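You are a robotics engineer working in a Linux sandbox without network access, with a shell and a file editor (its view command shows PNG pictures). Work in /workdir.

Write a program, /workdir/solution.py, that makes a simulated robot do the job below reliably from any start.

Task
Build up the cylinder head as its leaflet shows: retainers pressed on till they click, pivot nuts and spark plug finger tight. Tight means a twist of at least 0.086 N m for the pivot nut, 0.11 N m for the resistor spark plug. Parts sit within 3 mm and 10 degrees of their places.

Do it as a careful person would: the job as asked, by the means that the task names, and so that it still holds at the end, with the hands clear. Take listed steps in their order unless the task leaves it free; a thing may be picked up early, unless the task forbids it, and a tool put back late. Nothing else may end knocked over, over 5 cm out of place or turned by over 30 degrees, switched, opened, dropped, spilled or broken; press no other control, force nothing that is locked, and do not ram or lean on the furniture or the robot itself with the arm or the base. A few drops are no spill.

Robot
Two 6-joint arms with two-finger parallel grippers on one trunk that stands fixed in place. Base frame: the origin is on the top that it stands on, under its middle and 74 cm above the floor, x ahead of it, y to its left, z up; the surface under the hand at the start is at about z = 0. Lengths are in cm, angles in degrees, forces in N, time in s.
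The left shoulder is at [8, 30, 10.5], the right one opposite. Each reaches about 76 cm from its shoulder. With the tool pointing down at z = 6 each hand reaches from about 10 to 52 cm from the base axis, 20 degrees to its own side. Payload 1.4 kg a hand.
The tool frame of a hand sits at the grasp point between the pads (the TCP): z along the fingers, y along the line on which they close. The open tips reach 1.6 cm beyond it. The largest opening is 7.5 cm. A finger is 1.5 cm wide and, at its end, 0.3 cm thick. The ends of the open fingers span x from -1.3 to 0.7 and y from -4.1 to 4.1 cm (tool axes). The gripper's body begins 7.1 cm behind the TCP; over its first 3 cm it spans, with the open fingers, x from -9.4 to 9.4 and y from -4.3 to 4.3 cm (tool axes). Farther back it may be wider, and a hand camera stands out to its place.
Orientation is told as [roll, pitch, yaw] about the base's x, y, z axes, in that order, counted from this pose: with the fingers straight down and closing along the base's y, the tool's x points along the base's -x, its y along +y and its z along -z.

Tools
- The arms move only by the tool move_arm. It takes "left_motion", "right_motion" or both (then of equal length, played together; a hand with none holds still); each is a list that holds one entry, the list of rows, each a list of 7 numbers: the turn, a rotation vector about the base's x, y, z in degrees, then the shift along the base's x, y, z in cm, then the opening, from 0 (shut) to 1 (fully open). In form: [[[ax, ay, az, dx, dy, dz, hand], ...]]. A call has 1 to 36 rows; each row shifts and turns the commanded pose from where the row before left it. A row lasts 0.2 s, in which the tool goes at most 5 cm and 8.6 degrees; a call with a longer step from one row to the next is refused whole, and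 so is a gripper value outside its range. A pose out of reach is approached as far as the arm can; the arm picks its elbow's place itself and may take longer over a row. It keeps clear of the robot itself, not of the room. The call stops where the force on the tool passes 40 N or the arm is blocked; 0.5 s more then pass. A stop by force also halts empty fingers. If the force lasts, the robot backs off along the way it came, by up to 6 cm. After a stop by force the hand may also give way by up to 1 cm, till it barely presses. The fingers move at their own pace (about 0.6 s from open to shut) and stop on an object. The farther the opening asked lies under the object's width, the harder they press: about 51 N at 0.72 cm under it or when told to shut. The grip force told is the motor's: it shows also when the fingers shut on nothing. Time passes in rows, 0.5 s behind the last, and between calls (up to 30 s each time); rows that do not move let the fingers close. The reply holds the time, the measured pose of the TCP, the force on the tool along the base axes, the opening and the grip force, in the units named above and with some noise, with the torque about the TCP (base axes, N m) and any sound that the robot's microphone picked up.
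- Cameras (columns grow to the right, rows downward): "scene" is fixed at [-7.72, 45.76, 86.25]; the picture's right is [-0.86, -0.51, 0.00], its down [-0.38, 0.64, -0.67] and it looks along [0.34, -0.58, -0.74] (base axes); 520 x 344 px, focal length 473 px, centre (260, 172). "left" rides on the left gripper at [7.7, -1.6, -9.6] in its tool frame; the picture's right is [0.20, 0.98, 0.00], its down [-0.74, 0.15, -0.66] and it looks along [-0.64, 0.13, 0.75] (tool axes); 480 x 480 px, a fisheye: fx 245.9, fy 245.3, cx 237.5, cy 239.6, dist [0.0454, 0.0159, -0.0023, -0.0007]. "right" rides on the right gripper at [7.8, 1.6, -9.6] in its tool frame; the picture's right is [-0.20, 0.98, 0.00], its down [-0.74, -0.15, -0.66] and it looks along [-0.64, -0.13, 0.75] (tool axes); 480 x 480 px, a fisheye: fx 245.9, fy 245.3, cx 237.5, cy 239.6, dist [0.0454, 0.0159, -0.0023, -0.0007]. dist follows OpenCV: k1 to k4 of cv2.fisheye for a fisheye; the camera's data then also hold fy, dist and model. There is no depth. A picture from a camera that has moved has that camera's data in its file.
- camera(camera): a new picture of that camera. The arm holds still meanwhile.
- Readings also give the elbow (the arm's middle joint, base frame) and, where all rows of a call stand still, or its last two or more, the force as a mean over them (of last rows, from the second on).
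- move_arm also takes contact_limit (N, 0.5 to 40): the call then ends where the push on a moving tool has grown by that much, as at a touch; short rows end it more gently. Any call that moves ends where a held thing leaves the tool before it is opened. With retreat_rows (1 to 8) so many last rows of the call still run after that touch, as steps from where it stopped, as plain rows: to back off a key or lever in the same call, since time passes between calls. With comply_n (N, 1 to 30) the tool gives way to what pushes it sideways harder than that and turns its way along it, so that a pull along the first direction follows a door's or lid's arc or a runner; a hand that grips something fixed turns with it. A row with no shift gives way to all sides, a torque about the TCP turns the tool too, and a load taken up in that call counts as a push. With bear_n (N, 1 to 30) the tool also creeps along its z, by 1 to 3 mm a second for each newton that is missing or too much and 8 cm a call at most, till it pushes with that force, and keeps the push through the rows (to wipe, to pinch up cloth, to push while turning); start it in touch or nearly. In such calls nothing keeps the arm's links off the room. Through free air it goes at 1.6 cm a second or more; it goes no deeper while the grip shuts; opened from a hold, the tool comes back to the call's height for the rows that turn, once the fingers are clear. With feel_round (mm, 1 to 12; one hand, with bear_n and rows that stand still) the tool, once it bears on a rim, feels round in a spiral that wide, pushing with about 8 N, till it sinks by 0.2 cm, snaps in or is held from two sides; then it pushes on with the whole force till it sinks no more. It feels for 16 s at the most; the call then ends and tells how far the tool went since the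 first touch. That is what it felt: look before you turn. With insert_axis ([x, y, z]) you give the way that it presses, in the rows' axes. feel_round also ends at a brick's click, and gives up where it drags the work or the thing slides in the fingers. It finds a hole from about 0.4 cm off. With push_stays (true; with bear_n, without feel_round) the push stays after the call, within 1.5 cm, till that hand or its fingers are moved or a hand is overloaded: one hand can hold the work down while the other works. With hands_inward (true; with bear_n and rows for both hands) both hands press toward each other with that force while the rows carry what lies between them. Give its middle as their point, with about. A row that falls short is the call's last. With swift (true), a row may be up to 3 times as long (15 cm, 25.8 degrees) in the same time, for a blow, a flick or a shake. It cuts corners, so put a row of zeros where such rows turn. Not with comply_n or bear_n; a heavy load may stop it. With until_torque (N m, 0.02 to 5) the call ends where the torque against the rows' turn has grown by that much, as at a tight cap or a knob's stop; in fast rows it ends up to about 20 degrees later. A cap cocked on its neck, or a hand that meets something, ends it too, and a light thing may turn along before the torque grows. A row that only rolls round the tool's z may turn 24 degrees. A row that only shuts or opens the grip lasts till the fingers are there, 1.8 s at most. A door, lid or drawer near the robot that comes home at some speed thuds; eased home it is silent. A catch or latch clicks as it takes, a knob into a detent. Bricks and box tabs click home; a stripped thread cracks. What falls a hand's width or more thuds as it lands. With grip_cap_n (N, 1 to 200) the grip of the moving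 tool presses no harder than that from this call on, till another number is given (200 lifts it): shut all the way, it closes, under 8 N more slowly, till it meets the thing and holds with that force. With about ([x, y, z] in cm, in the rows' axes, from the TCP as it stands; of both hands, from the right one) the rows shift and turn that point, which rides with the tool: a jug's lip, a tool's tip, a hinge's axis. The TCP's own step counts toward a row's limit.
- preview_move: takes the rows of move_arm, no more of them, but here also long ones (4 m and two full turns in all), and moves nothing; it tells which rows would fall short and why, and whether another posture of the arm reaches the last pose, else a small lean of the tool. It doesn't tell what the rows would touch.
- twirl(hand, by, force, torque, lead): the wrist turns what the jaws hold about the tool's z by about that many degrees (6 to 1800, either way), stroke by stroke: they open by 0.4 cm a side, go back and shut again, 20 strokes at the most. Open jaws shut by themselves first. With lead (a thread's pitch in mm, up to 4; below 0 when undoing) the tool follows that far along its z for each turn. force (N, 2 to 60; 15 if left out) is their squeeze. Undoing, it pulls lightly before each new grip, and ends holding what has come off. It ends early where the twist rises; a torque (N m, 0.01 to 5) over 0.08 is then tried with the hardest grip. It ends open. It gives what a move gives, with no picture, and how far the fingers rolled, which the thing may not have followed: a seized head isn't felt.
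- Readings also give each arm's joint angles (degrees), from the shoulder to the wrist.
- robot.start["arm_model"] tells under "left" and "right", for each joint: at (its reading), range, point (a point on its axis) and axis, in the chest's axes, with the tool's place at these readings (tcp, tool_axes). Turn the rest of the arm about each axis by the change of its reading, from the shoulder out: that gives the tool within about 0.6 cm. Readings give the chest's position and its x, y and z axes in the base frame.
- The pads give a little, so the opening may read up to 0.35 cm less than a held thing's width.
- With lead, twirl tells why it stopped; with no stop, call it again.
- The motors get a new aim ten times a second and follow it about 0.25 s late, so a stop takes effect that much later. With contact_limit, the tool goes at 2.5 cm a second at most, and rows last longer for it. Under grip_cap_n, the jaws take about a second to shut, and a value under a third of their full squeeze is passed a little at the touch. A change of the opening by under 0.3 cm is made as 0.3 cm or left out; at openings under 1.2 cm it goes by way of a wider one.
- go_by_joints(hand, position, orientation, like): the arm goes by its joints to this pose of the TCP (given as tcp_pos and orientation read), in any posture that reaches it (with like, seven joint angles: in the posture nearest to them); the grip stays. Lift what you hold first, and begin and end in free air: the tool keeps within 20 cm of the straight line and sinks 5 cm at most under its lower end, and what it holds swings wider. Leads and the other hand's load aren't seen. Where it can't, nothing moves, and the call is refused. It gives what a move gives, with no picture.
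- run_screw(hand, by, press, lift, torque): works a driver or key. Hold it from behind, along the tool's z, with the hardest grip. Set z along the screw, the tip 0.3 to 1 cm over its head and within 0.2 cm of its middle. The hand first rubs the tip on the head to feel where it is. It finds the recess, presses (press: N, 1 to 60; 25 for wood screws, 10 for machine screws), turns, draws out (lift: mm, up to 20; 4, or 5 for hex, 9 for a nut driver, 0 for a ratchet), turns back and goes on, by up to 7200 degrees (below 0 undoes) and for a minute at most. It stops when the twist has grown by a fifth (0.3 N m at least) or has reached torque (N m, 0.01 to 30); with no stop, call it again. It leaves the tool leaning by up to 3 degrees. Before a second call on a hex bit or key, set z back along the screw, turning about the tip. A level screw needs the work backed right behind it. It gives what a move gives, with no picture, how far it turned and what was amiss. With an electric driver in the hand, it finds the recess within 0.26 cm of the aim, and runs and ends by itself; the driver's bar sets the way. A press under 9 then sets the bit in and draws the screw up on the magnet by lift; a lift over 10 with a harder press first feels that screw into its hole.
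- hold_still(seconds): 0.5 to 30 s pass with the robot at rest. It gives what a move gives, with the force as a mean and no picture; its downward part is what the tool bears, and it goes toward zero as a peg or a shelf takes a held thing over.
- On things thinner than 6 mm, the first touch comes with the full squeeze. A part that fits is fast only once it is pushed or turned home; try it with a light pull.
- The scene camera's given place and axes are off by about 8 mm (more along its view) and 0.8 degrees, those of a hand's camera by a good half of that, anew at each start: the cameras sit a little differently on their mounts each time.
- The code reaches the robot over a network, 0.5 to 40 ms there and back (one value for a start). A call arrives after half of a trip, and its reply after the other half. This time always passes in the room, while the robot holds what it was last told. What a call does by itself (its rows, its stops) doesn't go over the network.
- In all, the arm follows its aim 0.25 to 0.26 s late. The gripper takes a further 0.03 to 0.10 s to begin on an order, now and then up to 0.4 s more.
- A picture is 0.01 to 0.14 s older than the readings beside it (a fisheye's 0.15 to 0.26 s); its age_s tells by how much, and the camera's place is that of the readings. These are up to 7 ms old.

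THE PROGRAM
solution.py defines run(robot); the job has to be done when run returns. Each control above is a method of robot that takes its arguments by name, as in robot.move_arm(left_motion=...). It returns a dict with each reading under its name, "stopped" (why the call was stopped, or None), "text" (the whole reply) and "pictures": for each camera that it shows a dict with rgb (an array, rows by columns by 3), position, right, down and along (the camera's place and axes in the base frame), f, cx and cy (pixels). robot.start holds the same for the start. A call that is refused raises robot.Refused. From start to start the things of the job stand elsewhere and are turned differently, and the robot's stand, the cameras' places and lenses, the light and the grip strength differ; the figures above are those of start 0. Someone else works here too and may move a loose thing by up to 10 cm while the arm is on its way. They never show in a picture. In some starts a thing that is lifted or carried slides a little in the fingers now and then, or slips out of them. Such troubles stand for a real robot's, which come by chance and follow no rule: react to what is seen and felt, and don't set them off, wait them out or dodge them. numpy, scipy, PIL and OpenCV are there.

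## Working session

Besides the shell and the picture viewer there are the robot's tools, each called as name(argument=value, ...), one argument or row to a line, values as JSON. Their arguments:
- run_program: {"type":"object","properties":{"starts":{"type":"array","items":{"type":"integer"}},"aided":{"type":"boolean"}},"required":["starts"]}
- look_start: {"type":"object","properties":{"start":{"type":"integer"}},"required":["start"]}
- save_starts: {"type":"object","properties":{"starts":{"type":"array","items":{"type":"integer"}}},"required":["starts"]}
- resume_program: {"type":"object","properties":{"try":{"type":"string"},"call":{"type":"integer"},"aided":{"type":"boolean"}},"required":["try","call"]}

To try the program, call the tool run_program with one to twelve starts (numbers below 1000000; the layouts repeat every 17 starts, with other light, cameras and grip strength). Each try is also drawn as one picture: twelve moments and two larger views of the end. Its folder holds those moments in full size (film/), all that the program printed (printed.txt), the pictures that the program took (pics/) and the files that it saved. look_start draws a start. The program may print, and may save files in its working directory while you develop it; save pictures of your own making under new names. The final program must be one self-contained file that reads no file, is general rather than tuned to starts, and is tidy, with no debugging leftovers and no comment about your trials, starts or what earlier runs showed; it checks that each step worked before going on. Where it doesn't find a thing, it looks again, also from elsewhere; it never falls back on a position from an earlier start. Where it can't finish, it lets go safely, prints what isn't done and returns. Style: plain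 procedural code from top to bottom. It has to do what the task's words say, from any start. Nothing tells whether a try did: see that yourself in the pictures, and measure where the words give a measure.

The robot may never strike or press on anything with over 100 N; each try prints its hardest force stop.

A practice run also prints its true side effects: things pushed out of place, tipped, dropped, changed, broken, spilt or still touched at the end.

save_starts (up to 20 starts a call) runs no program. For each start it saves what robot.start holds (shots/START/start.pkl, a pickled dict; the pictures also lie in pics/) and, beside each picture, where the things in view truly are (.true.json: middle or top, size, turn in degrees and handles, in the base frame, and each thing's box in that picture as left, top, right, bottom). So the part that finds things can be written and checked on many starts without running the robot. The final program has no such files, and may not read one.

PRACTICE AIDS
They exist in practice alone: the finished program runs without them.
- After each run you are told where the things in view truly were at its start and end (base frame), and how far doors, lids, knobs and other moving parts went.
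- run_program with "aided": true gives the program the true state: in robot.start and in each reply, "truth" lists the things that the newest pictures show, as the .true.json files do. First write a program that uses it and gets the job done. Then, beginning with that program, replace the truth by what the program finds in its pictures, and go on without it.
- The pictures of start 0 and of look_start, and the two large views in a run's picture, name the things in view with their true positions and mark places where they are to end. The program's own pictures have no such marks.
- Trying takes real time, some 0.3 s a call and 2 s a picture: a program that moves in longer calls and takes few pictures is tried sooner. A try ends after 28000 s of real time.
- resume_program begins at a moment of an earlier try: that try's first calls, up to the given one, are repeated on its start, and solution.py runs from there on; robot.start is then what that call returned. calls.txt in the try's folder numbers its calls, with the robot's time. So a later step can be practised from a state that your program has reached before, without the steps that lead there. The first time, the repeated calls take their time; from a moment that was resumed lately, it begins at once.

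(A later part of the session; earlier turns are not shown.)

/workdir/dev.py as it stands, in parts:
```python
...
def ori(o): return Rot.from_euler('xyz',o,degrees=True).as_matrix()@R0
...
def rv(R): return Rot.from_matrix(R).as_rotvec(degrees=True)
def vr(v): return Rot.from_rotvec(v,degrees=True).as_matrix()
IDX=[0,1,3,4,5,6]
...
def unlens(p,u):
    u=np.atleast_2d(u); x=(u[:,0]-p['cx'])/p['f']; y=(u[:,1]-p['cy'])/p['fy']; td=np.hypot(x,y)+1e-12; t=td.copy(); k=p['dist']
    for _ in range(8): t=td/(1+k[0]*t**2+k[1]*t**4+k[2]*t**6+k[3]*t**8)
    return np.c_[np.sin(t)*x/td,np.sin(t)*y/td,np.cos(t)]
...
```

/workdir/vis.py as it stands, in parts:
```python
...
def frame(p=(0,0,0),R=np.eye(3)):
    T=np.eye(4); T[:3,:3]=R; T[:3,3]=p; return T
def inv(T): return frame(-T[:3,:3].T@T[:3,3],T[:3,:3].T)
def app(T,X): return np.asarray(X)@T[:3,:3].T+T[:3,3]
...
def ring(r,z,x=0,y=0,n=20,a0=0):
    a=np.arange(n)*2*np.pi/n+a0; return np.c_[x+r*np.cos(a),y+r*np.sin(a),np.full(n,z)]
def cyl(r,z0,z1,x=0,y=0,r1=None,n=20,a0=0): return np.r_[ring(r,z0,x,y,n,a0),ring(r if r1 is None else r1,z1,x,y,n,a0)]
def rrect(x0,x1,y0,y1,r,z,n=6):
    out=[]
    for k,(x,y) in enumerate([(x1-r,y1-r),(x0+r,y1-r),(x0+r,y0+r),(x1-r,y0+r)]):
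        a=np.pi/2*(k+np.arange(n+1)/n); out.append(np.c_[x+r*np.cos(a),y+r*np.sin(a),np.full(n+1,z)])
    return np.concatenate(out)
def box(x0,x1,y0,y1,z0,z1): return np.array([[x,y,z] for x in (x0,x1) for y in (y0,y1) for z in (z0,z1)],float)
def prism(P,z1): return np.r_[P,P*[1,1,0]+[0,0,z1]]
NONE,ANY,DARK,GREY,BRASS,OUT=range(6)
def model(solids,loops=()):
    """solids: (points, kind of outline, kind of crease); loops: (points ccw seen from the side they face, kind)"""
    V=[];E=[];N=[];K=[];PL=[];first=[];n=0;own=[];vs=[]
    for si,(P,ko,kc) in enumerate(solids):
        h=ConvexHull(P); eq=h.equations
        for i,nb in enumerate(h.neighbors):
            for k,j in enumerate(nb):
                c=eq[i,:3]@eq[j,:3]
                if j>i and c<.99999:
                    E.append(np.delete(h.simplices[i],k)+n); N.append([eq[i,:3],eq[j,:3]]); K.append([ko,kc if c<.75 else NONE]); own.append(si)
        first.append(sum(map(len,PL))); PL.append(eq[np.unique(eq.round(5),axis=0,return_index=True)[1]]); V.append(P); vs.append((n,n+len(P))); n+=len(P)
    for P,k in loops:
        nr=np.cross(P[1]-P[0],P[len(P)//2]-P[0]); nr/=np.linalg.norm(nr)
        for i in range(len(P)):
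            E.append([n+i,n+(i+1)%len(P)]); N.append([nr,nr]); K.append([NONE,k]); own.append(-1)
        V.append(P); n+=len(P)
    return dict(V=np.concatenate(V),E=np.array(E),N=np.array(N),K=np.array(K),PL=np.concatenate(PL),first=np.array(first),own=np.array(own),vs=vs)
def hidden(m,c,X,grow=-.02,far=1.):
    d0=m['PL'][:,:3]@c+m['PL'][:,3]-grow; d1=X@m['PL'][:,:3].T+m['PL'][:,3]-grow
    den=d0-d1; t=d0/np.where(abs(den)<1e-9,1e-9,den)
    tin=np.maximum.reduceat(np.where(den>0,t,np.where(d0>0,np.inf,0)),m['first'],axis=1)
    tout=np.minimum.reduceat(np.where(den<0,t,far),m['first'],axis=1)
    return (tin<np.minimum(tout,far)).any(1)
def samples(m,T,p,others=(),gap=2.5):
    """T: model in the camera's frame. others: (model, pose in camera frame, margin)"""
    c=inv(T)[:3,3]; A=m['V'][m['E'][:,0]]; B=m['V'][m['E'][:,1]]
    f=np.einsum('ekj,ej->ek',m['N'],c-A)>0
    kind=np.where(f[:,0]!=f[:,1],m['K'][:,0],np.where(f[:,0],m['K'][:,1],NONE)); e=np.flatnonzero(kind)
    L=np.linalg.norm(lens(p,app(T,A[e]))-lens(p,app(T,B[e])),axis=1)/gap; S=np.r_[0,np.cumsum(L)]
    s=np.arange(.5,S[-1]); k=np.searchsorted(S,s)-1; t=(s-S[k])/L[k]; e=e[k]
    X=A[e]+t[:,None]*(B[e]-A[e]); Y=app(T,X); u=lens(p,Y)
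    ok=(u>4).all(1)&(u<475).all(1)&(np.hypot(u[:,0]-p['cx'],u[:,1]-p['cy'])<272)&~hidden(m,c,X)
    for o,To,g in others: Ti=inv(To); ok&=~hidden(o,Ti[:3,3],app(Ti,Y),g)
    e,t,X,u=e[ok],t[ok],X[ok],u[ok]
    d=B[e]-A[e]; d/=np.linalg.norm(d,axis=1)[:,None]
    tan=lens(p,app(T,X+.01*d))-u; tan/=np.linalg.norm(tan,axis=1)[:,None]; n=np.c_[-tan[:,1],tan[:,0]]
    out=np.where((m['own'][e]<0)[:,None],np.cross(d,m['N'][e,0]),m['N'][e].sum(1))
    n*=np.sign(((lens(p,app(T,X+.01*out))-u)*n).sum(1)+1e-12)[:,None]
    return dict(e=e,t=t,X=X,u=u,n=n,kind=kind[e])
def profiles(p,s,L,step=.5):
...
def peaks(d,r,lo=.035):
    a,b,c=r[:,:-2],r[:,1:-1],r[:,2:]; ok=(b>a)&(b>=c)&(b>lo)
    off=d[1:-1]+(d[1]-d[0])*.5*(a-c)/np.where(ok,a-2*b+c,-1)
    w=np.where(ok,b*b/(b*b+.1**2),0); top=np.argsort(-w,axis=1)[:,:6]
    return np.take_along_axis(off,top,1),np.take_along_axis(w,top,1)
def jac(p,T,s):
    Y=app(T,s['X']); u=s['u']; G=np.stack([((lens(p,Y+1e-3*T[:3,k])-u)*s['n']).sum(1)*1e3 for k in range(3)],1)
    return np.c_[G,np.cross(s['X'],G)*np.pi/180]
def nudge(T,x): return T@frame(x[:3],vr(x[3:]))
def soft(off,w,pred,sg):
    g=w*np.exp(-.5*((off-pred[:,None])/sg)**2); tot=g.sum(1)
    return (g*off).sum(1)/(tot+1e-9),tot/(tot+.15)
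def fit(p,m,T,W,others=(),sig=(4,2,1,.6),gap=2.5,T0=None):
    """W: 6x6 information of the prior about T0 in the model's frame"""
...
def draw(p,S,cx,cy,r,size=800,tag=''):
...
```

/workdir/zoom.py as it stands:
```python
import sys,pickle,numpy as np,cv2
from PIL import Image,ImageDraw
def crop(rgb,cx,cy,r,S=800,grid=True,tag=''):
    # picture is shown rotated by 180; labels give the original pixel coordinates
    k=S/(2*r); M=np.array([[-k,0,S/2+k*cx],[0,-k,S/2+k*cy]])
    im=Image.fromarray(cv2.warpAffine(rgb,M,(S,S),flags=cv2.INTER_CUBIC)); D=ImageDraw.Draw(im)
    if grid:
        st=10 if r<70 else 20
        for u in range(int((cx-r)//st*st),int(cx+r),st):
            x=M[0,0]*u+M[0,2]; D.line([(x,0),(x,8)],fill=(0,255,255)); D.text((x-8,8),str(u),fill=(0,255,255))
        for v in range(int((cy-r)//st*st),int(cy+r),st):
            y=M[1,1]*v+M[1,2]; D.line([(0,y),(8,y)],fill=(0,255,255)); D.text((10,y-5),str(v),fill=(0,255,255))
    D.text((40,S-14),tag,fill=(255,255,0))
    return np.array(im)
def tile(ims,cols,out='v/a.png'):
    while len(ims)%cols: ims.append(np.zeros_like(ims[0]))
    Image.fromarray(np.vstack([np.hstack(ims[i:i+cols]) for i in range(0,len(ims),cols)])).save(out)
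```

View /workdir/v/a.png

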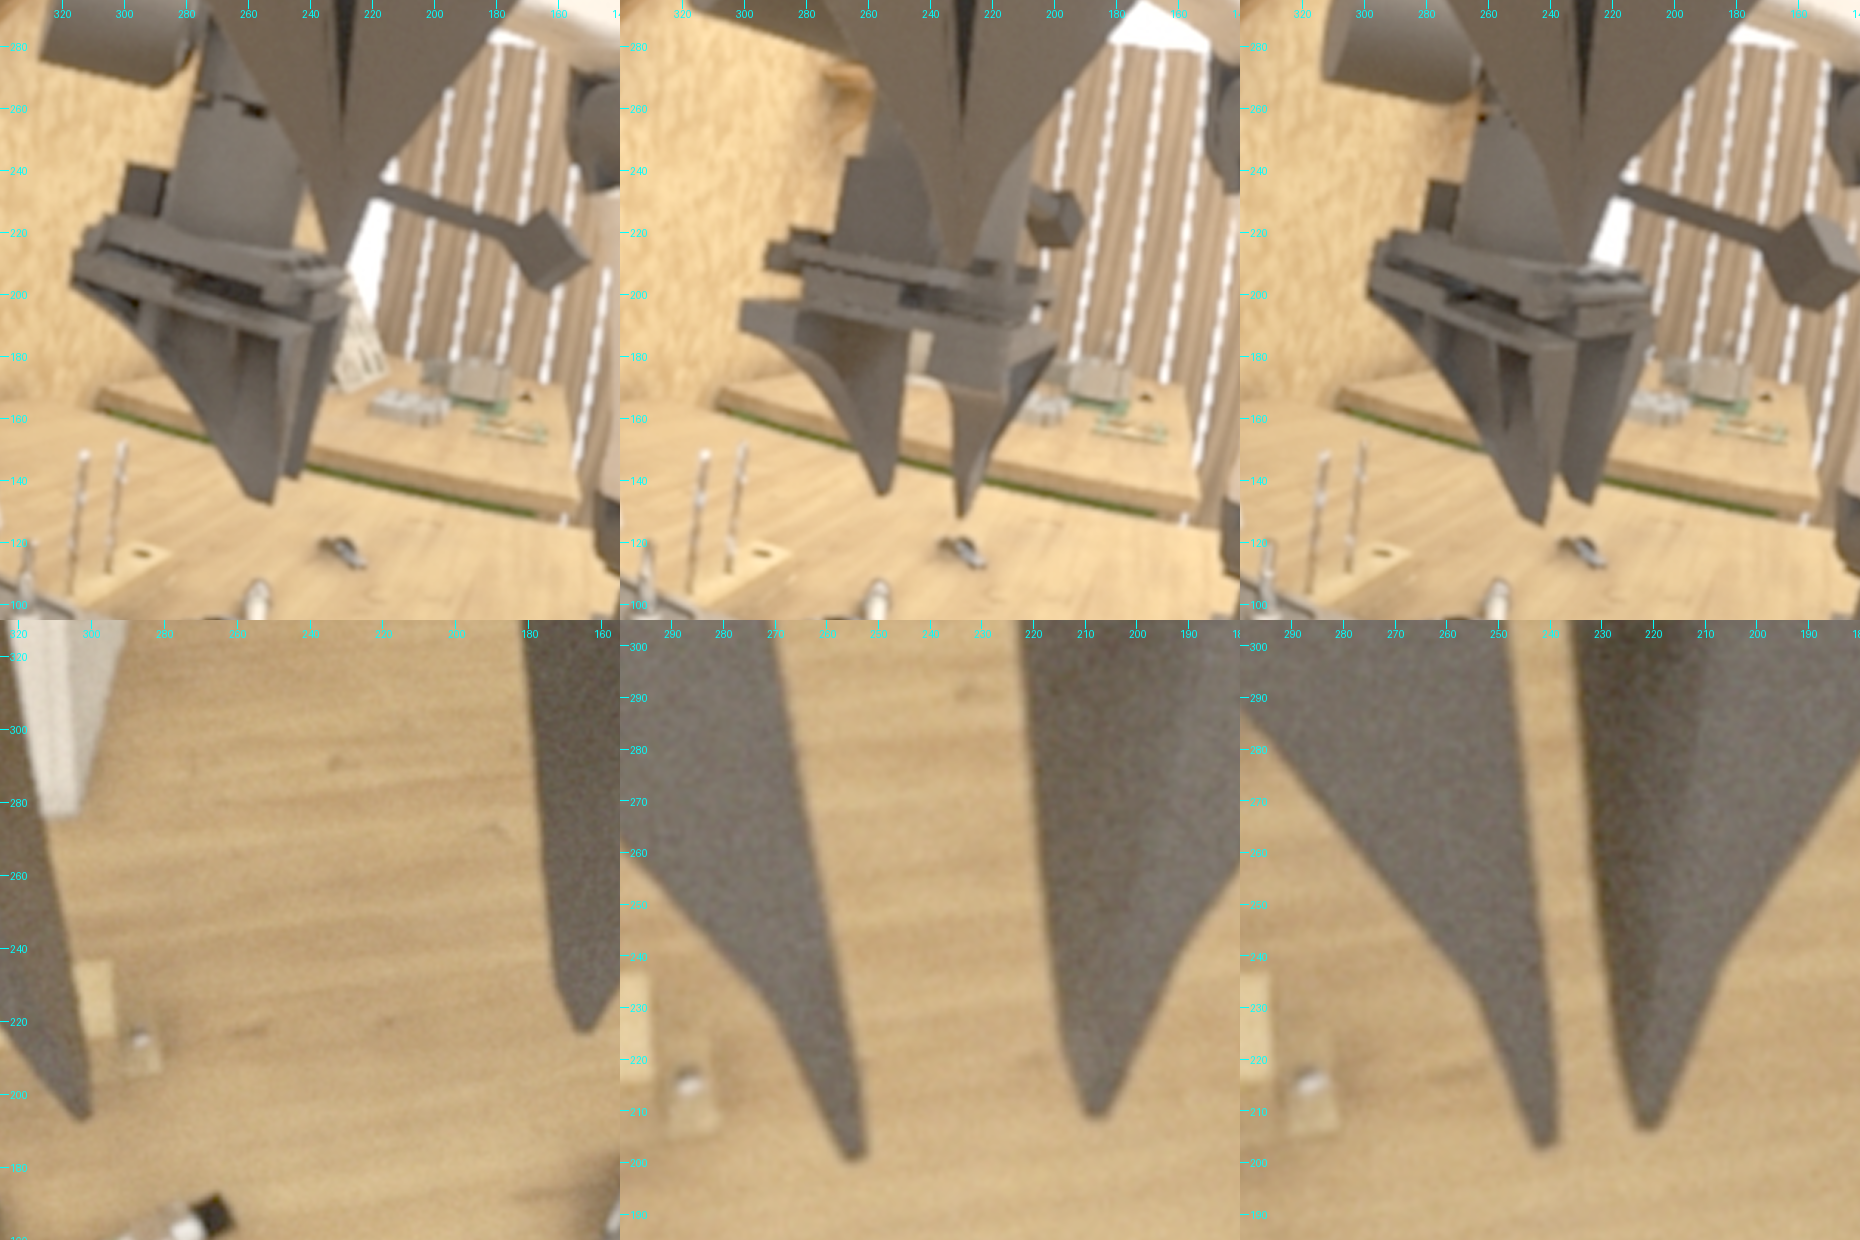

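```bash
cd /workdir; cat > ba_fing.py <<'E'
from ba import *
MOUNT=dict(right=np.array([[-0.2031, -0.7384, -0.6431, 7.7953], [0.9792, -0.1532, -0.1334, 1.6287], [-0.0, -0.6567, 0.7541, -9.7121], [0.0, 0.0, 0.0, 1.0]]),
left=np.array([[0.2027, -0.7385, -0.6431, 7.8366], [0.9792, 0.1531, 0.1328, -1.605], [0.0004, -0.6566, 0.7542, -9.6422], [0.0, 0.0, 0.0, 1.0]]))
for h in MOUNT: U,_,V=np.linalg.svd(MOUNT[h][:3,:3]); MOUNT[h][:3,:3]=U@V
def build(q,w):
    g=type('G',(),q); S=[]
    def sec(z,xf,xb,yi,yo,yb): return np.array([[xf,yi,z],[xf,yo,z],[xb,yi,z],[xb,yb,z]])
    A=sec(g.z0,g.xf0,g.xb0,g.yi0,g.yo0,g.yo0); B=sec(g.z1,g.xf1,g.xb1,g.yi1,g.yo1,g.yb1); C=sec(g.z2,g.xf2,g.xb2,g.yi2,g.yo2,g.yb2)
    for s in (1,-1):
        for P in (np.r_[A,B],np.r_[B,C]): S.append(((P+[0,w/2,0])*[1,s,1],DARK,NONE))
        S.append(((box(g.xb1+.01,g.xf1-.01,g.yi1+.01,g.yo1-.01,g.z1-.05,g.z1+.03)+[0,w/2,0])*[1,s,1],NONE,NONE))
        S.append(((box(-6,1,.1,2.6,-7.4,g.z2+.3)+[0,w/2,0])*[1,s,1],NONE,NONE))
    S.append((box(-9.4,1.1,-4.6,4.6,-10.2,-6.4),NONE,NONE))
    S.append((cyl(g.mr,-17,-9.8,g.mx,n=40),DARK,NONE))
    return model(S)
par=dict(z0=1.5,xf0=.7,xb0=-.3,yi0=0,yo0=.15,z1=-1.1,xf1=.7,xb1=-1.9,yi1=.05,yo1=.67,yb1=.5,z2=-5.1,xf2=.7,xb2=-4.6,yi2=.25,yo2=2.35,yb2=1.5,mr=2.85,mx=-4.4)
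sd=dict(mx=.01,yb1=0,yb2=0)
if __name__=='__main__':
    G=[]
    for s in range(17):
        d=pickle.load(open(f'shots/{s}/start.pkl','rb'))
        for h in MOUNT: G.append([h,[(d['pictures'][h],7.5)],inv(MOUNT[h])])
    for run,ix in (('005_start6',range(13,17)),('006_start16',range(5)),('006_start16',range(5,10))):
        P=pickle.load(open(f'runs/{run}/data.pkl','rb'))['pics']; h=P[ix[0]]['cam']
        G.append([h,[(P[i],P[i]['r'][h+'_grip_width']) for i in ix],inv(MOUNT[h])]); print([x[1] for x in G[-1][1]])
    keys=[k for k in par if sd.get(k,1)>0]; p0=dict(par); n=len(keys); psd=np.array([.3,.3,.3,.4,.4,.4])
    for g in G:
        W=np.diag(1/np.array([.4,.4,.4,.5,.5,.5])**2); g[2],sc,_=fit(g[1][0][0],build(par,7.5),g[2],W,sig=(10,7,4,2))
    for sg in (3,2,1.3,.8,.6):
        data=[]; cache={}
        for gi,(h,vs,T) in enumerate(G):
            for p,w in vs:
                if w not in cache:
                    m=build(par,w); cache[w]=m,np.array([(build(dict(par,**{k:par[k]+1e-3}),w)['V']-m['V'])*1e3 for k in keys])
                m,dV=cache[w]; s=samples(m,T,p,(),2); off,ww=peaks(*profiles(p,s,np.ceil(3*sg+1))); J=jac(p,T,s); E=m['E'][s['e']]
                dX=dV[:,E[:,0]]*(1-s['t'])[None,:,None]+dV[:,E[:,1]]*s['t'][None,:,None]
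                data.append((gi,p,s,off,ww,np.c_[np.einsum('kij,ij->ik',dX,J[:,:3]),J]))
        x=np.zeros(n+6*len(G))
        for it in range(10):
            H=np.zeros((len(x),)*2); g=np.zeros(len(x)); w=np.array([1/sd.get(k,.5)**2 for k in keys]); H[:n,:n]=np.diag(w); g[:n]=w*[p0[k]-par[k] for k in keys]
            for gi,(h,vs,T) in enumerate(G):
                ix=np.r_[n+6*gi:n+6*gi+6]; c=MOUNT[h][:3,3]; A=np.eye(6); A[:3,3:]=np.cross(np.eye(3),c).T*np.pi/180; W=A.T@np.diag(psd**-2)@A
                D=inv(T)@inv(MOUNT[h]); H[np.ix_(ix,ix)]+=W; g[ix]+=W@np.r_[D[:3,3],rv(D[:3,:3])]
            for gi,p,s,off,w,J in data:
                ix=np.r_[:n,n+6*gi:n+6*gi+6]; y,k=soft(off,w,J@x[ix],sg); s['k']=k; s['res']=y-J@x[ix]; k=k/(4*sg*sg); H[np.ix_(ix,ix)]+=J.T@(J*k[:,None]); g[ix]+=J.T@(k*y)
            x=np.linalg.solve(H,g)
        par=dict(par,**{k:par[k]+x[i] for i,k in enumerate(keys)})
        for gi,g in enumerate(G): g[2]=nudge(g[2],x[n+6*gi:n+6*gi+6])
    C=np.sqrt(np.diag(np.linalg.inv(H))); print(' '.join(f'{k}={par[k]:.3f}({C[i]:.3f})' for i,k in enumerate(keys))); print(C[-6:],C[n:n+6])
    print(np.array([d[2]['k'].mean() for d in data]))
    E=np.array([np.r_[inv(T)[:3,3]-MOUNT[h][:3,3],rv(inv(T)[:3,:3]@MOUNT[h][:3,:3].T)] for h,_,T in G]); print(E.mean(0),E.std(0)); print(E[[12,34,33,35,32,36]])
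    pickle.dump((par,[g[2] for g in G]),open('ba_fing.pkl','wb'))
    tile([draw(data[i][1],[data[i][2]],240,320,170,620) for i in (0,1,-1,-2,-3,-8)],3)
E
time python3 ba_fing.py
```

```text
[7.5, 4.49, 2.3, 0.0]
[7.49, 4.5, 2.29, 0.81, 0.0]
[7.49, 4.5, 2.29, 0.81, 0.0]
z0=1.486(0.054) xf0=0.516(0.046) xb0=-0.480(0.054) yi0=0.017(0.007) yo0=0.345(0.010) z1=0.692(0.052) xf1=0.202(0.044) xb1=-1.237(0.046) yi1=-0.018(0.004) yo1=0.448(0.010) z2=-4.220(0.360) xf2=0.750(0.054) xb2=-5.717(0.336) yi2=0.282(0.025) yo2=1.720(0.093) mr=2.815(0.010) mx=-4.400(0.010)
[0.04 0.   0.05 0.09 0.19 0.09] [0.04 0.01 0.05 0.19 0.27 0.24]
[0.69 0.72 0.69 0.69 0.69 0.65 0.63 0.7  0.71 0.7  0.68 0.69 0.69 0.7  0.69 0.68 0.68 0.69 0.69 0.66 0.72 0.68 0.68 0.67 0.69 0.67 0.69 0.67 0.69
 0.67 0.69 0.67 0.68 0.7  0.69 0.69 0.68 0.17 0.71 0.71 0.68 0.69 0.26 0.68 0.7  0.68 0.65 0.21]
[ 0.02  0.03 -0.03 -0.18 -0.01 -0.08] [0.35 0.22 0.38 0.2  0.15 0.2 ]
[[-0.    0.09  0.18 -0.09  0.12 -0.21]
 [ 0.    0.06  0.2  -0.14  0.1  -0.32]
 [ 0.57  0.29 -0.57 -0.26 -0.23 -0.26]
 [ 0.59  0.28 -0.5  -0.28 -0.46 -0.32]
 [-0.26  0.17  0.   -0.12  0.04 -0.08]
 [-0.28  0.11  0.01 -0.28  0.08 -0.27]]
real	0m7.254s
user	0m6.846s
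sys	0m0.380s
```

View /workdir/v/a.png

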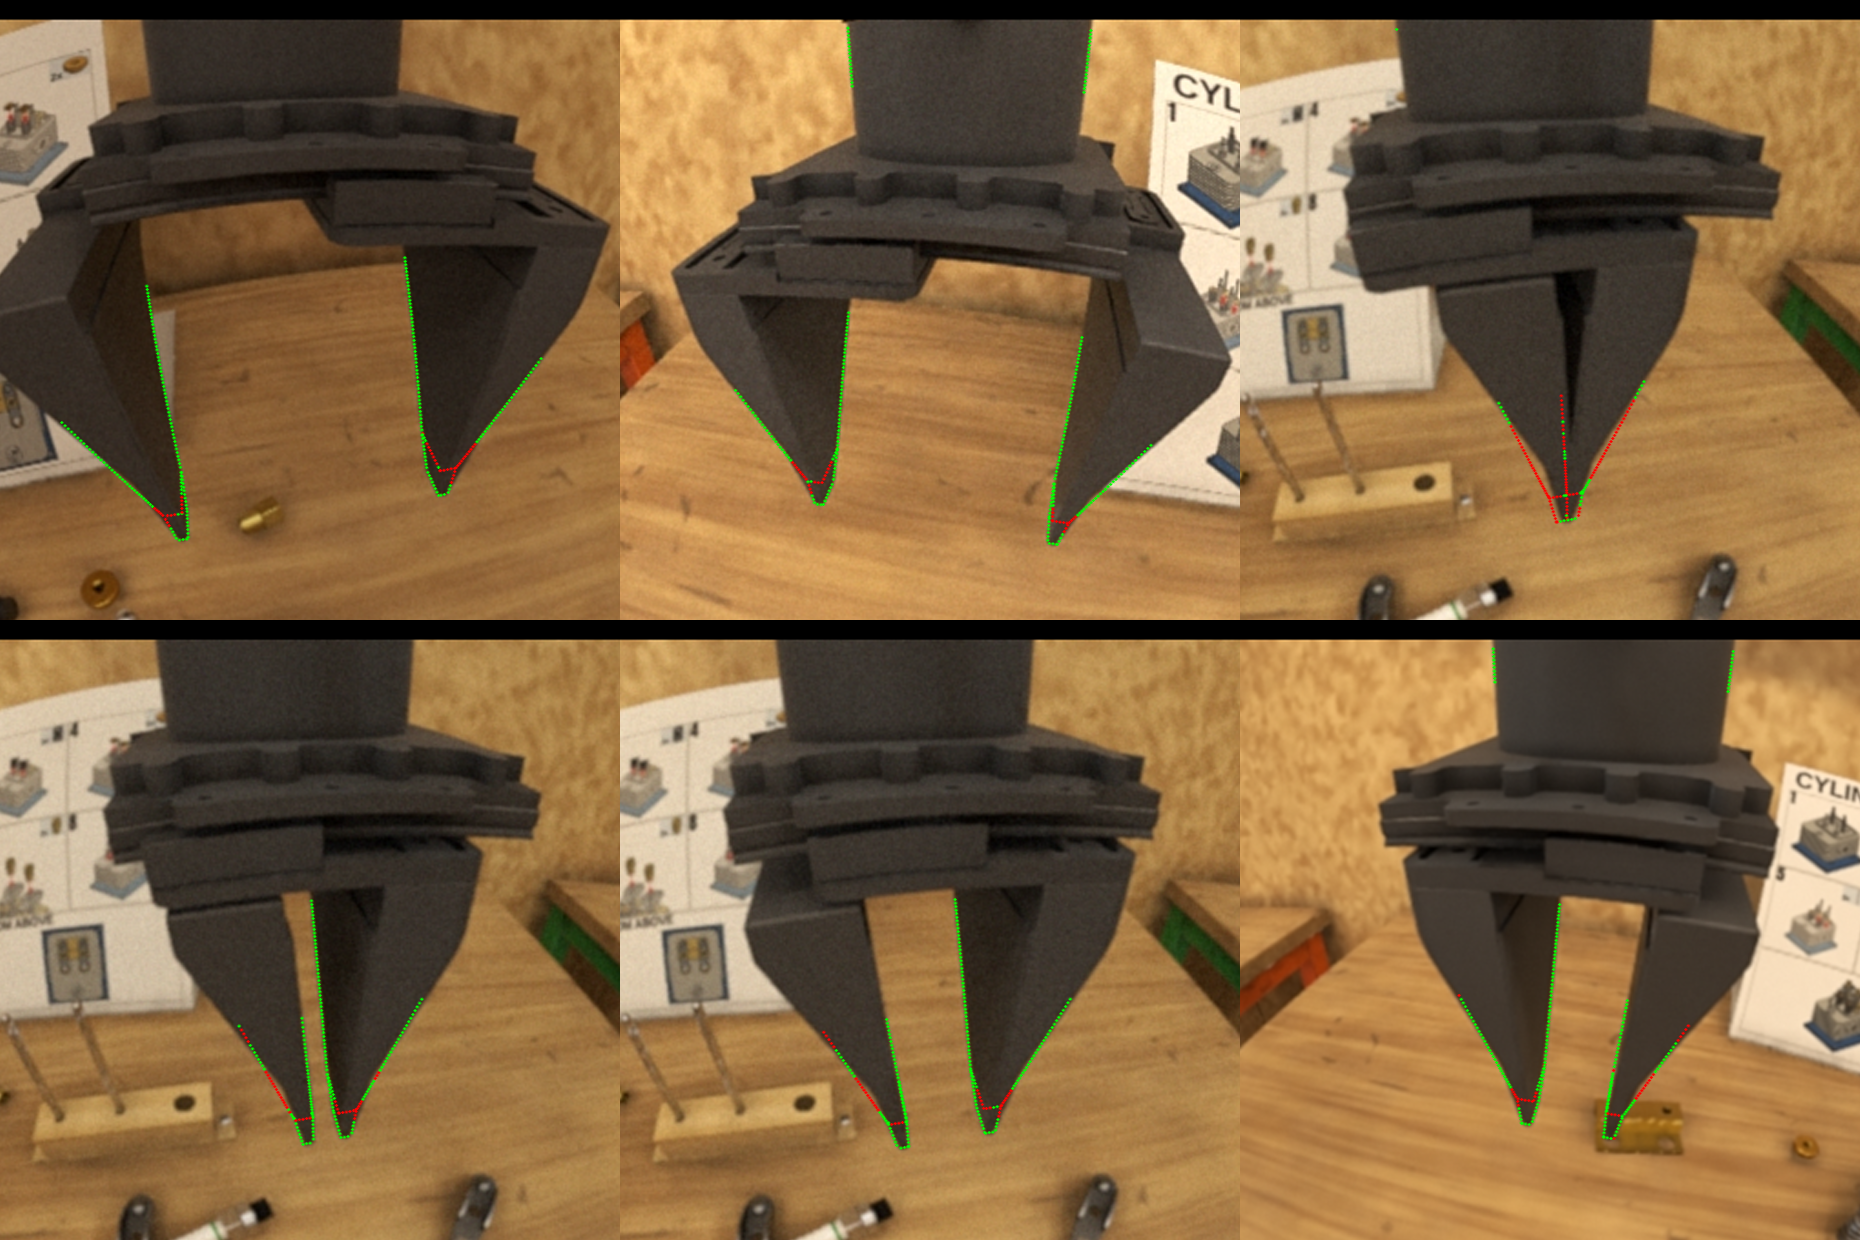

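```bash
cd /workdir; python3 - <<'E'
s=open('vis.py').read()
s=s.replace("def hidden(m,c,X,grow=-.02,far=1.):","def hits(m,c,X,grow=-.02,far=1.):").replace("    return (tin<np.minimum(tout,far)).any(1)\n","    return tin<np.minimum(tout,far)\ndef hidden(m,c,X,grow=-.02,far=1.): return hits(m,c,X,grow,far).any(1)\n")
s=s.replace("    return dict(e=e,t=t,X=X,u=u,n=n,kind=kind[e])","""    ray=app(inv(T),unlens(p,u+.8*n)); same=m['ko'][None,:]==m['K'][e,:1]
    keep=~((hits(m,c,ray,0,1e3)&same).any(1)&(f[e,0]!=f[e,1])&(m['K'][e,0]!=ANY))
    return {k:v[keep] for k,v in dict(e=e,t=t,X=X,u=u,n=n,kind=kind[e]).items()}""")
s=s.replace("own=np.array(own),vs=vs)","own=np.array(own),vs=vs,ko=np.array([x[1] for x in solids]))")
open('vis.py','w').write(s)
s=open('ba_fing.py').read()
s=s.replace("range(13,17)","range(13,16)").replace("range(5))","range(4))").replace("range(5,10)","range(5,9)")
s=s.replace("        S.append(((box(g.xb1+.01,g.xf1-.01,g.yi1+.01,g.yo1-.01,g.z1-.05,g.z1+.03)+[0,w/2,0])*[1,s,1],NONE,NONE))\n","")
s=s.replace("box(-6,1,.1,2.6,-7.4,g.z2+.3)","box(-6,.9,.1,2.6,-7.4,g.z2+.3)").replace("box(-9.4,1.1,-4.6,4.6,-10.2,-6.4)","box(-9.4,.6,-4.6,4.6,-10.,-6.6)").replace("sd=dict(mx=.01,","sd=dict(z2=0,mx=.01,")
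open('ba_fing.py','w').write(s)
E
python3 ba_fing.py
```

```text
[7.5, 4.49, 2.3]
[7.49, 4.5, 2.29, 0.81]
[7.49, 4.5, 2.29, 0.81]
z0=1.455(0.053) xf0=0.603(0.041) xb0=-0.575(0.045) yi0=0.008(0.006) yo0=0.289(0.008) z1=-0.943(0.052) xf1=0.561(0.036) xb1=-2.654(0.042) yi1=0.069(0.004) yo1=0.707(0.008) xf2=0.632(0.032) xb2=-6.469(0.069) yi2=0.360(0.010) yo2=2.339(0.025) mr=2.833(0.008) mx=-4.403(0.010)
[0.04 0.   0.05 0.06 0.14 0.08] [0.04 0.01 0.05 0.16 0.21 0.23]
[0.83 0.84 0.79 0.84 0.84 0.81 0.76 0.81 0.83 0.83 0.82 0.83 0.84 0.83 0.79 0.83 0.81 0.84 0.83 0.8  0.84 0.84 0.83 0.81 0.82 0.82 0.83 0.81 0.84
 0.82 0.8  0.84 0.83 0.82 0.81 0.83 0.84 0.83 0.83 0.83 0.83 0.81 0.82 0.81 0.82]
[ 0.1   0.02 -0.02 -0.2  -0.09 -0.1 ] [0.35 0.22 0.39 0.23 0.18 0.21]
[[ 0.08  0.07  0.18 -0.16  0.02 -0.29]
 [ 0.08  0.06  0.19 -0.17  0.04 -0.28]
 [ 0.65  0.28 -0.58 -0.29 -0.28 -0.27]
 [ 0.65  0.25 -0.54 -0.33 -0.35 -0.43]
 [-0.19  0.17 -0.01 -0.12  0.04 -0.11]
 [-0.2   0.13 -0.01 -0.2   0.14 -0.24]]
```

View /workdir/v/a.png

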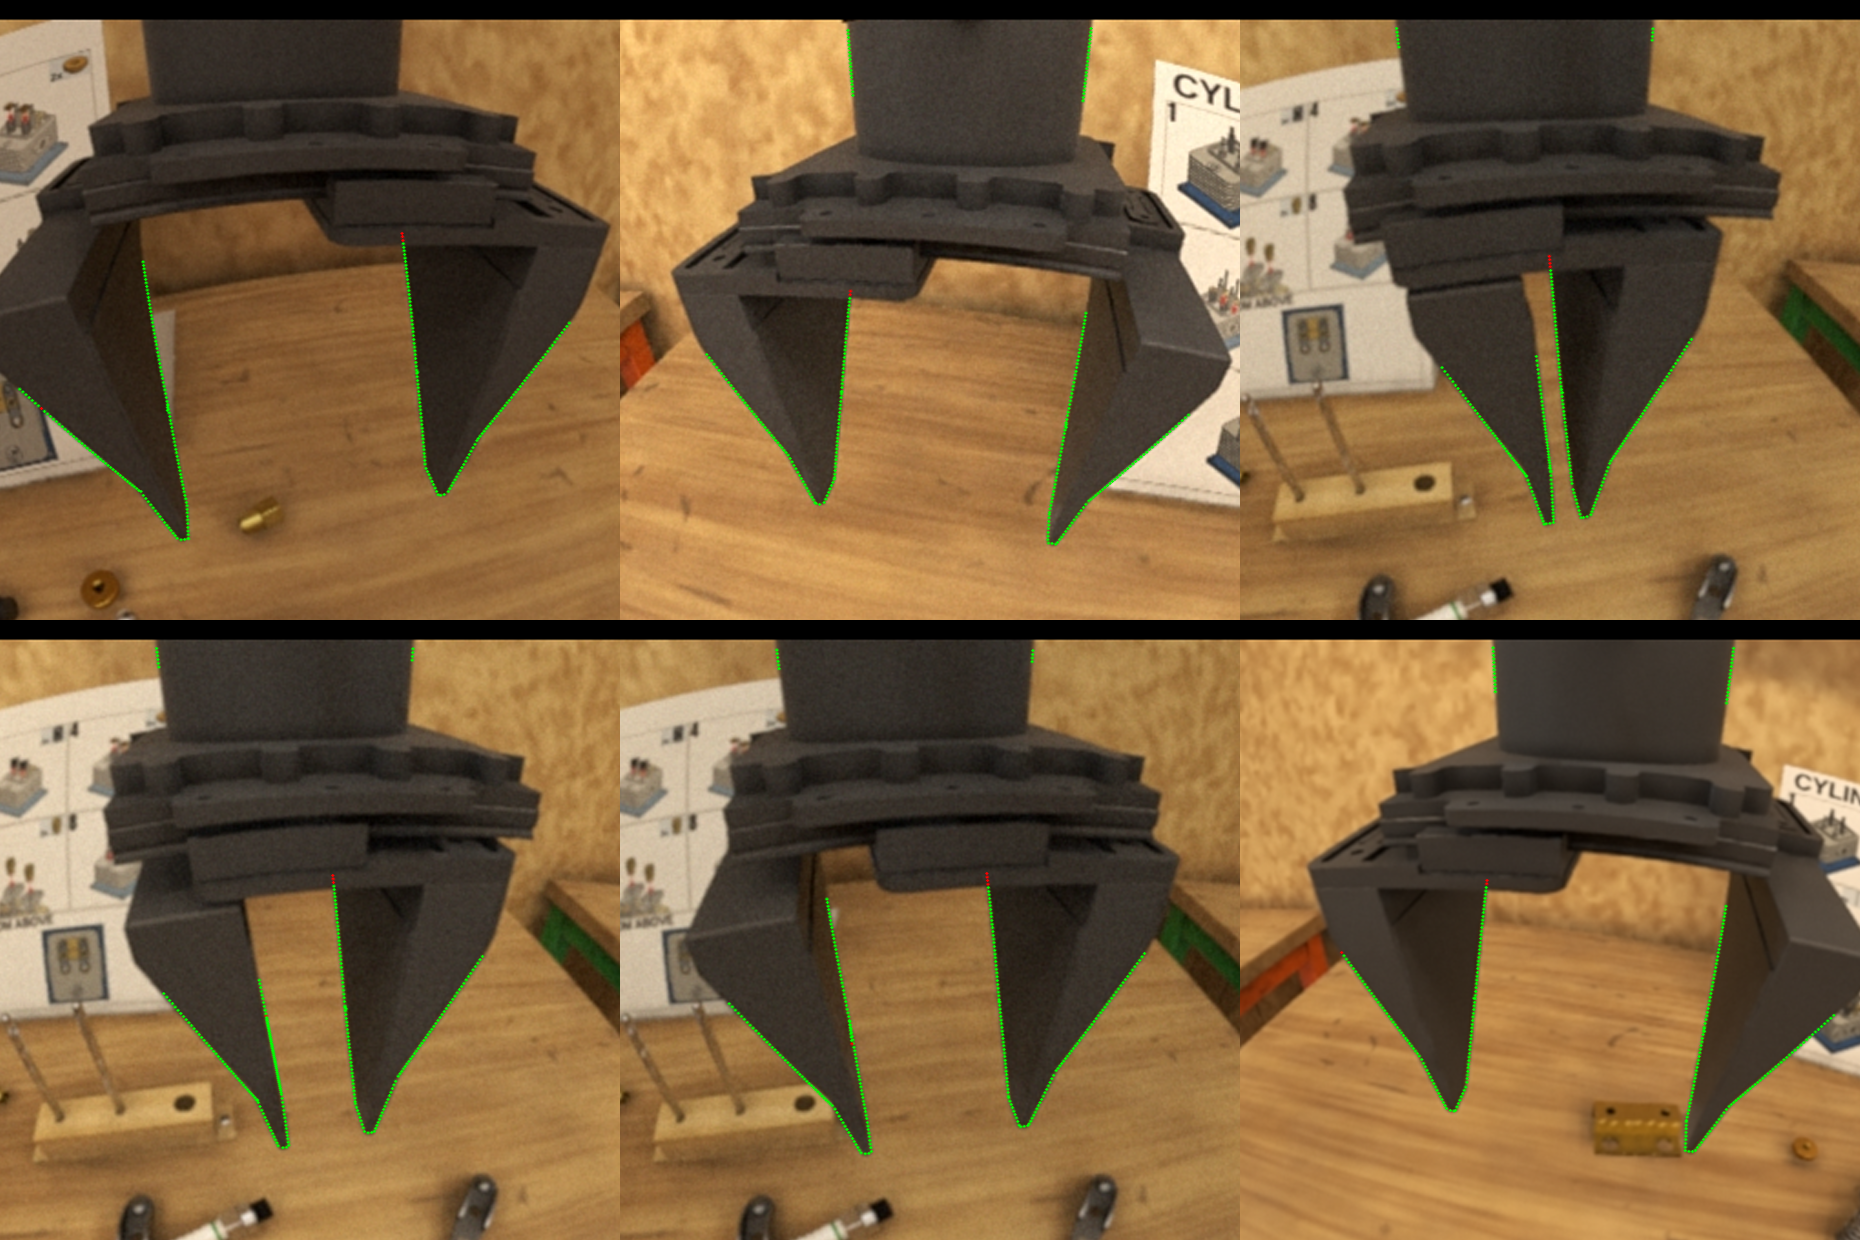

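```bash
cd /workdir; cat > models.py <<'E'
from vis import *
from ba_fing import MOUNT
from functools import lru_cache
H=8.42
def head_model():
    S=[(prism(rrect(-8.8,4.4,-5.5,5.5,1.4,H),H-.25),NONE,NONE),(prism(rrect(-8.7,4.3,-5.4,5.4,1.4,H-.1),2.4),NONE,NONE),(box(-9.15,5.1,-6.55,6.55,0,1.),GREY,NONE)]
    L=[(rrect(-8.8,4.4,-5.5,5.5,1.4,H),GREY),(ring(.71,H,-7.2),DARK),(ring(1.3,H,-7.2,n=28),ANY),(rrect(-4.19,3.46,-4.18,4.18,1.,H+.45),ANY)]
    for y in (-2.1,2.1):
        S+=[(cyl(.58,H,12.29,0,y),DARK,NONE),(cyl(.415,12.29,13.94,0,y),DARK,NONE),(cyl(.745,H,9.09,-2.5,y),ANY,NONE),(cyl(.3,H,10.5,-2.5,y),ANY,NONE),(cyl(.26,10.5,12.31,-2.5,y),ANY,NONE)]
        L+=[(ring(.418,H,2,y),DARK)]
    return model(S,L)
HEAD=head_model()
@lru_cache(64)
def hand_model(w):
    sec=lambda z,xf,xb,yi,yo,yb: np.array([[xf,yi,z],[xf,yo,z],[xb,yi,z],[xb,yb,z]])
    A=sec(1.455,.603,-.575,.008,.289,.289);B=sec(-.943,.561,-2.654,.069,.707,.5);C=sec(-5.1,.632,-6.469,.36,2.339,1.5); S=[]
    for s in (1,-1):
        S+=[((P+[0,w/2,0])*[1,s,1],k,NONE) for P,k in ((np.r_[A,B],DARK),(np.r_[B,C],DARK),(box(-6,.9,.1,2.6,-7.4,-4.8),NONE))]
    return model(S+[(box(-9.4,.6,-4.6,4.6,-10.,-6.6),NONE,NONE),(cyl(2.833,-17,-9.8,-4.4,n=40),DARK,NONE)])
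def mount(p,h,w=7.5):
    c=MOUNT[h][:3,3]; A=np.eye(6); A[:3,3:]=np.cross(np.eye(3),c).T*np.pi/180; W=A.T@np.diag(np.array([.4,.4,.4,.3,.3,.3])**-2)@A
    T,sc,_=fit(p,hand_model(w),inv(MOUNT[h]),W,sig=(10,7,4,2,1,.6),gap=2); return inv(T),sc
def tcpT(p,h=None): h=h or p['cam']; return frame(p['r'][h+'_tcp_pos'],ori(p['r'][h+'_orientation']))
def shift_search(p,m,T,others,L=30):
    """best image shift of the model's edges, applied as a turn of the camera"""
    s=samples(m,T,p,others,4); d,r=profiles(p,s,int(L*1.5)); r=cv2.GaussianBlur((r*r/(r*r+.01)).astype(np.float32),(9,1),3)
    g=np.arange(-L,L+1,2.); U=np.stack(np.meshgrid(g,g),-1).reshape(-1,2); k=np.round((U@s['n'].T-d[0])*2).astype(int).clip(0,len(d)-1)
    sc=r[np.arange(len(r)),k].mean(1); u=U[sc.argmax()]; c=s['u'].mean(0); a,b=unlens(p,[c,c+u]); return frame([0,0,0],vr(np.degrees(np.cross(a,b))))@T
E
cat > cal1.py <<'E'
from models import *
from zoom import tile
np.set_printoptions(precision=2,suppress=True,linewidth=170)
D=pickle.load(open('runs/006_start16/data.pkl','rb')); P=D['pics']
M={'left':mount(P[0],'left')[0],'right':mount(P[5],'right')[0]}; TH=frame([37,1,0]); out=[]; ims=[]
for i,p in enumerate(P):
    if p['tag']!='cal': continue
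    h=p['cam']; o=[(hand_model(7.5),inv(M[h]),.15)]; T=inv(tcpT(p)@M[h])@TH
    T=shift_search(p,HEAD,T,o); T,sc,s=fit(p,HEAD,T,np.eye(6)*.05,o,sig=(5,3,2,1,.6,.6))
    tool=TH@inv(T)@inv(M[h]); C=np.linalg.inv(s['H'])
    print(i,h,round(sc,2),len(s['u']),tool[:3,3]-tcpT(p)[:3,3],rv(tool[:3,:3]@tcpT(p)[:3,:3].T),np.array(p['r'][h+'_joint angles'])[IDX])
    out.append((h,p,tool,sc,s['H'],T)); ims.append(draw(p,[s],240,200,200,310,str(i)))
pickle.dump((out,M),open('cal1.pkl','wb')); tile(ims[::2],6)
E
python3 cal1.py
```

```text
15 left 0.69 424 [-0.41 -0.25  0.49] [-1.78 -0.61  0.88] [ 45.3 -10.8  99.8  68.9  88.9  87. ]
16 left 0.72 704 [-0.51 -0.47  0.36] [-1.37 -1.32  0.66] [38.   6.  88.4 67.9 96.9 91.8]
17 left 0.54 466 [ 0.78 -0.63  1.99] [-1.79  5.78  0.71] [ 61.6 -10.9  95.2  66.6 114.4  37.6]
18 left 0.74 674 [-0.7  -0.29  0.38] [-1.63 -0.9   0.46] [ 41.8  -2.9 101.7  43.6  68.2 -48.7]
19 left 0.72 539 [-0.56 -0.22  0.49] [-1.33 -1.04  0.11] [28.5 -4.4 89.3 60.5 67.4 -0.2]
20 left 0.67 593 [-0.63 -0.36  0.29] [-2.26 -0.06  0.26] [ 57.7   4.2  88.2  57.  107.3  22.3]
21 left 0.73 560 [-0.49 -0.25  0.45] [-1.12 -0.82  0.26] [ 30.   -0.2  94.1  54.3  64.8 -52.1]
22 left 0.7 693 [-0.57 -0.53  0.17] [-1.83 -0.48  0.86] [ 56.1   9.   84.   68.9 126.4  89.5]
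23 left 0.62 704 [-0.51 -0.46  0.35] [-1.33 -1.68  0.67] [36.8 11.3 80.8 71.7 94.8 94.2]
24 left 0.7 706 [-0.56 -0.32  0.18] [-1.73 -0.74  0.83] [ 51.1   9.1  84.1  61.1  84.3 -25.5]
25 left 0.72 600 [-0.75 -0.48  0.2 ] [-1.99 -0.58  0.27] [ 48.5  13.5  69.6  68.5  92.  -46.4]
26 left 0.73 548 [-0.46 -0.41  0.3 ] [-1.3  -1.05  0.48] [ 34.3  12.5  76.   68.5  80.5 -43.6]
27 left 0.68 543 [-0.55 -0.51  0.19] [-1.88  0.06  0.64] [ 56.6   9.3  83.2  65.8 106.4  35.1]
28 left 0.72 656 [-0.68 -0.45  0.21] [-1.92 -0.91  0.43] [ 46.9  19.5  63.1  72.   85.7 -16.9]
29 left 0.76 663 [-0.54 -0.35  0.06] [-1.96 -0.3   0.76] [ 53.   17.7  70.9  71.   93.7 -71.3]
30 left 0.73 565 [-0.53 -0.43  0.28] [-1.24 -1.04  0.58] [ 38.7   2.3  86.2  73.   69.8 -63.6]
31 left 0.71 495 [-0.27 -0.2   0.25] [-0.5  -1.32  0.68] [ 19.8  12.   82.2  80.7  48.2 -54.8]
32 left 0.75 694 [-0.3  -0.3   0.17] [-1.36 -1.3   0.99] [38.3 31.3 52.6 79.  87.4 44.9]
33 left 0.7 551 [-0.7  -0.4   0.27] [-1.92 -0.18  0.59] [ 57.7   2.1  81.3  67.3  93.9 -15.3]
34 left 0.72 632 [-0.75 -0.41  0.28] [-2.2  -1.06  0.14] [44.9  7.1 80.9 59.6 95.4 13.1]
35 left 0.69 520 [-0.53 -0.31  0.4 ] [-2.44  0.12  0.1 ] [ 53.3  -8.   96.   60.8 107.9  51.7]
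36 left 0.7 611 [-0.65 -0.39 -0.06] [-2.2  -0.28  0.86] [ 60.7  16.9  73.4  76.4 105.8 -67.9]
37 left 0.75 730 [-0.6  -0.36  0.22] [-1.61 -0.86  0.53] [ 43.8  16.5  74.3  64.3  72.2 -48.6]
38 left 0.7 511 [-0.35 -0.24  0.37] [-0.76 -1.51  0.89] [ 22.9  10.   81.2  73.6  63.7 -39.6]
39 right 0.67 726 [ 1.23 -1.58 -0.42] [-5.84 -0.15  0.04] [ 59.   32.6  47.3  80.4 109.3  -8.2]
40 right 0.72 673 [ 0.74 -1.25 -1.31] [-5.75  1.17 -0.16] [ 46.7  10.8  81.5  55.8 102.3  51.3]
41 right 0.55 605 [ 2.67 -1.28 -0.02] [-6.78  3.78  0.1 ] [ 65.6   8.9  80.5  70.3 126.3  31.5]
42 right 0.65 745 [ 1.12 -1.37 -0.24] [-5.85  0.06  0.59] [ 58.9  32.   52.8  81.1 116.6  12.2]
43 right 0.68 755 [ 0.65 -1.25 -1.26] [-5.23  1.2  -0.08] [41.8 16.  74.  59.5 82.6 17.1]
44 right 0.7 553 [ 1.38 -1.54 -0.82] [-6.17  0.68 -0.  ] [ 59.6   9.3  74.9  75.7 112.3  65.1]
45 right 0.77 644 [ 0.52 -0.92 -1.47] [-4.98  2.32  0.17] [ 32.9   3.6  90.1  62.5  89.4 104.9]
46 right 0.28 537 [ 1.09 -0.11  1.67] [-1.61 10.36  3.48] [ 39.4 -14.9 100.3  53.8  94.8  29.6]
47 right 0.67 522 [ 0.26 -0.98 -0.73] [-4.91  2.01 -0.03] [31.   7.5 70.  79.5 80.  15.2]
48 right 0.66 470 [ 1.   -1.35 -0.32] [-6.22  0.39 -0.13] [ 55.3  10.9  68.5  79.5 107.2 -20.7]
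49 right 0.73 597 [ 1.28 -1.55 -1.25] [-6.24  0.75 -0.35] [ 57.    8.1  80.4  62.5 106.6  59.9]
50 right 0.3 595 [-0.31 -1.08  1.65] [ 6.3  -3.63 -1.87] [ 48.8  10.7  77.4  69.   72.3 -53.3]
51 right 0.62 506 [ 1.05 -1.58 -1.32] [-5.55  1.17 -0.51] [ 50.6 -19.8 112.2  47.8  92.7  15.7]
52 right 0.64 481 [ 1.07 -1.63 -1.09] [-5.63  1.09 -0.23] [ 51.9 -16.8 107.3  54.6  96.1  23.1]
53 right 0.68 563 [ 1.11 -1.52 -0.91] [-5.69  1.13 -0.33] [ 53.5  -4.6  88.   64.1 109.7  22.6]
54 right 0.74 581 [ 0.84 -1.17 -1.01] [-5.69  1.01  0.3 ] [ 45.3  11.7  68.2  82.5  72.1 -96.6]
55 right 0.47 664 [ 0.67  1.51 -0.24] [-14.86   0.61   0.59] [ 40.8   4.9  85.9  74.3  62.1 -93.5]
56 right 0.68 467 [ 0.92 -1.6  -0.7 ] [-5.7   1.24  0.1 ] [ 48.1  -6.8  93.9  67.   86.9 -16.5]
57 right 0.72 484 [ 0.69 -0.89 -1.03] [-5.77  1.85  0.06] [ 37.3   7.9  65.1  81.5  66.5 -70.7]
58 right 0.37 602 [ 0.97  2.42 -1.15] [-5.47  1.42 -0.05] [ 43.5   8.2  73.   73.9  69.5 -74.6]
59 right 0.38 640 [-0.83 -1.54 -0.99] [-5.   -4.64 -2.68] [47.9 23.3 56.6 73.5 98.1 23.3]
60 right 0.56 549 [ 3.13 -1.73 -0.16] [-5.76  4.41  0.96] [ 68.4  11.2  74.4  79.8 127.8  76.8]
61 right 0.7 574 [ 0.54 -1.09 -1.25] [-5.05  1.61  0.06] [36.  21.5 54.3 81.3 86.6 68.6]
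62 right 0.54 636 [ 1.34 -1.23 -1.31] [-3.79  4.35  0.73] [35.2 20.7 69.6 75.6 75.1 62. ]
```

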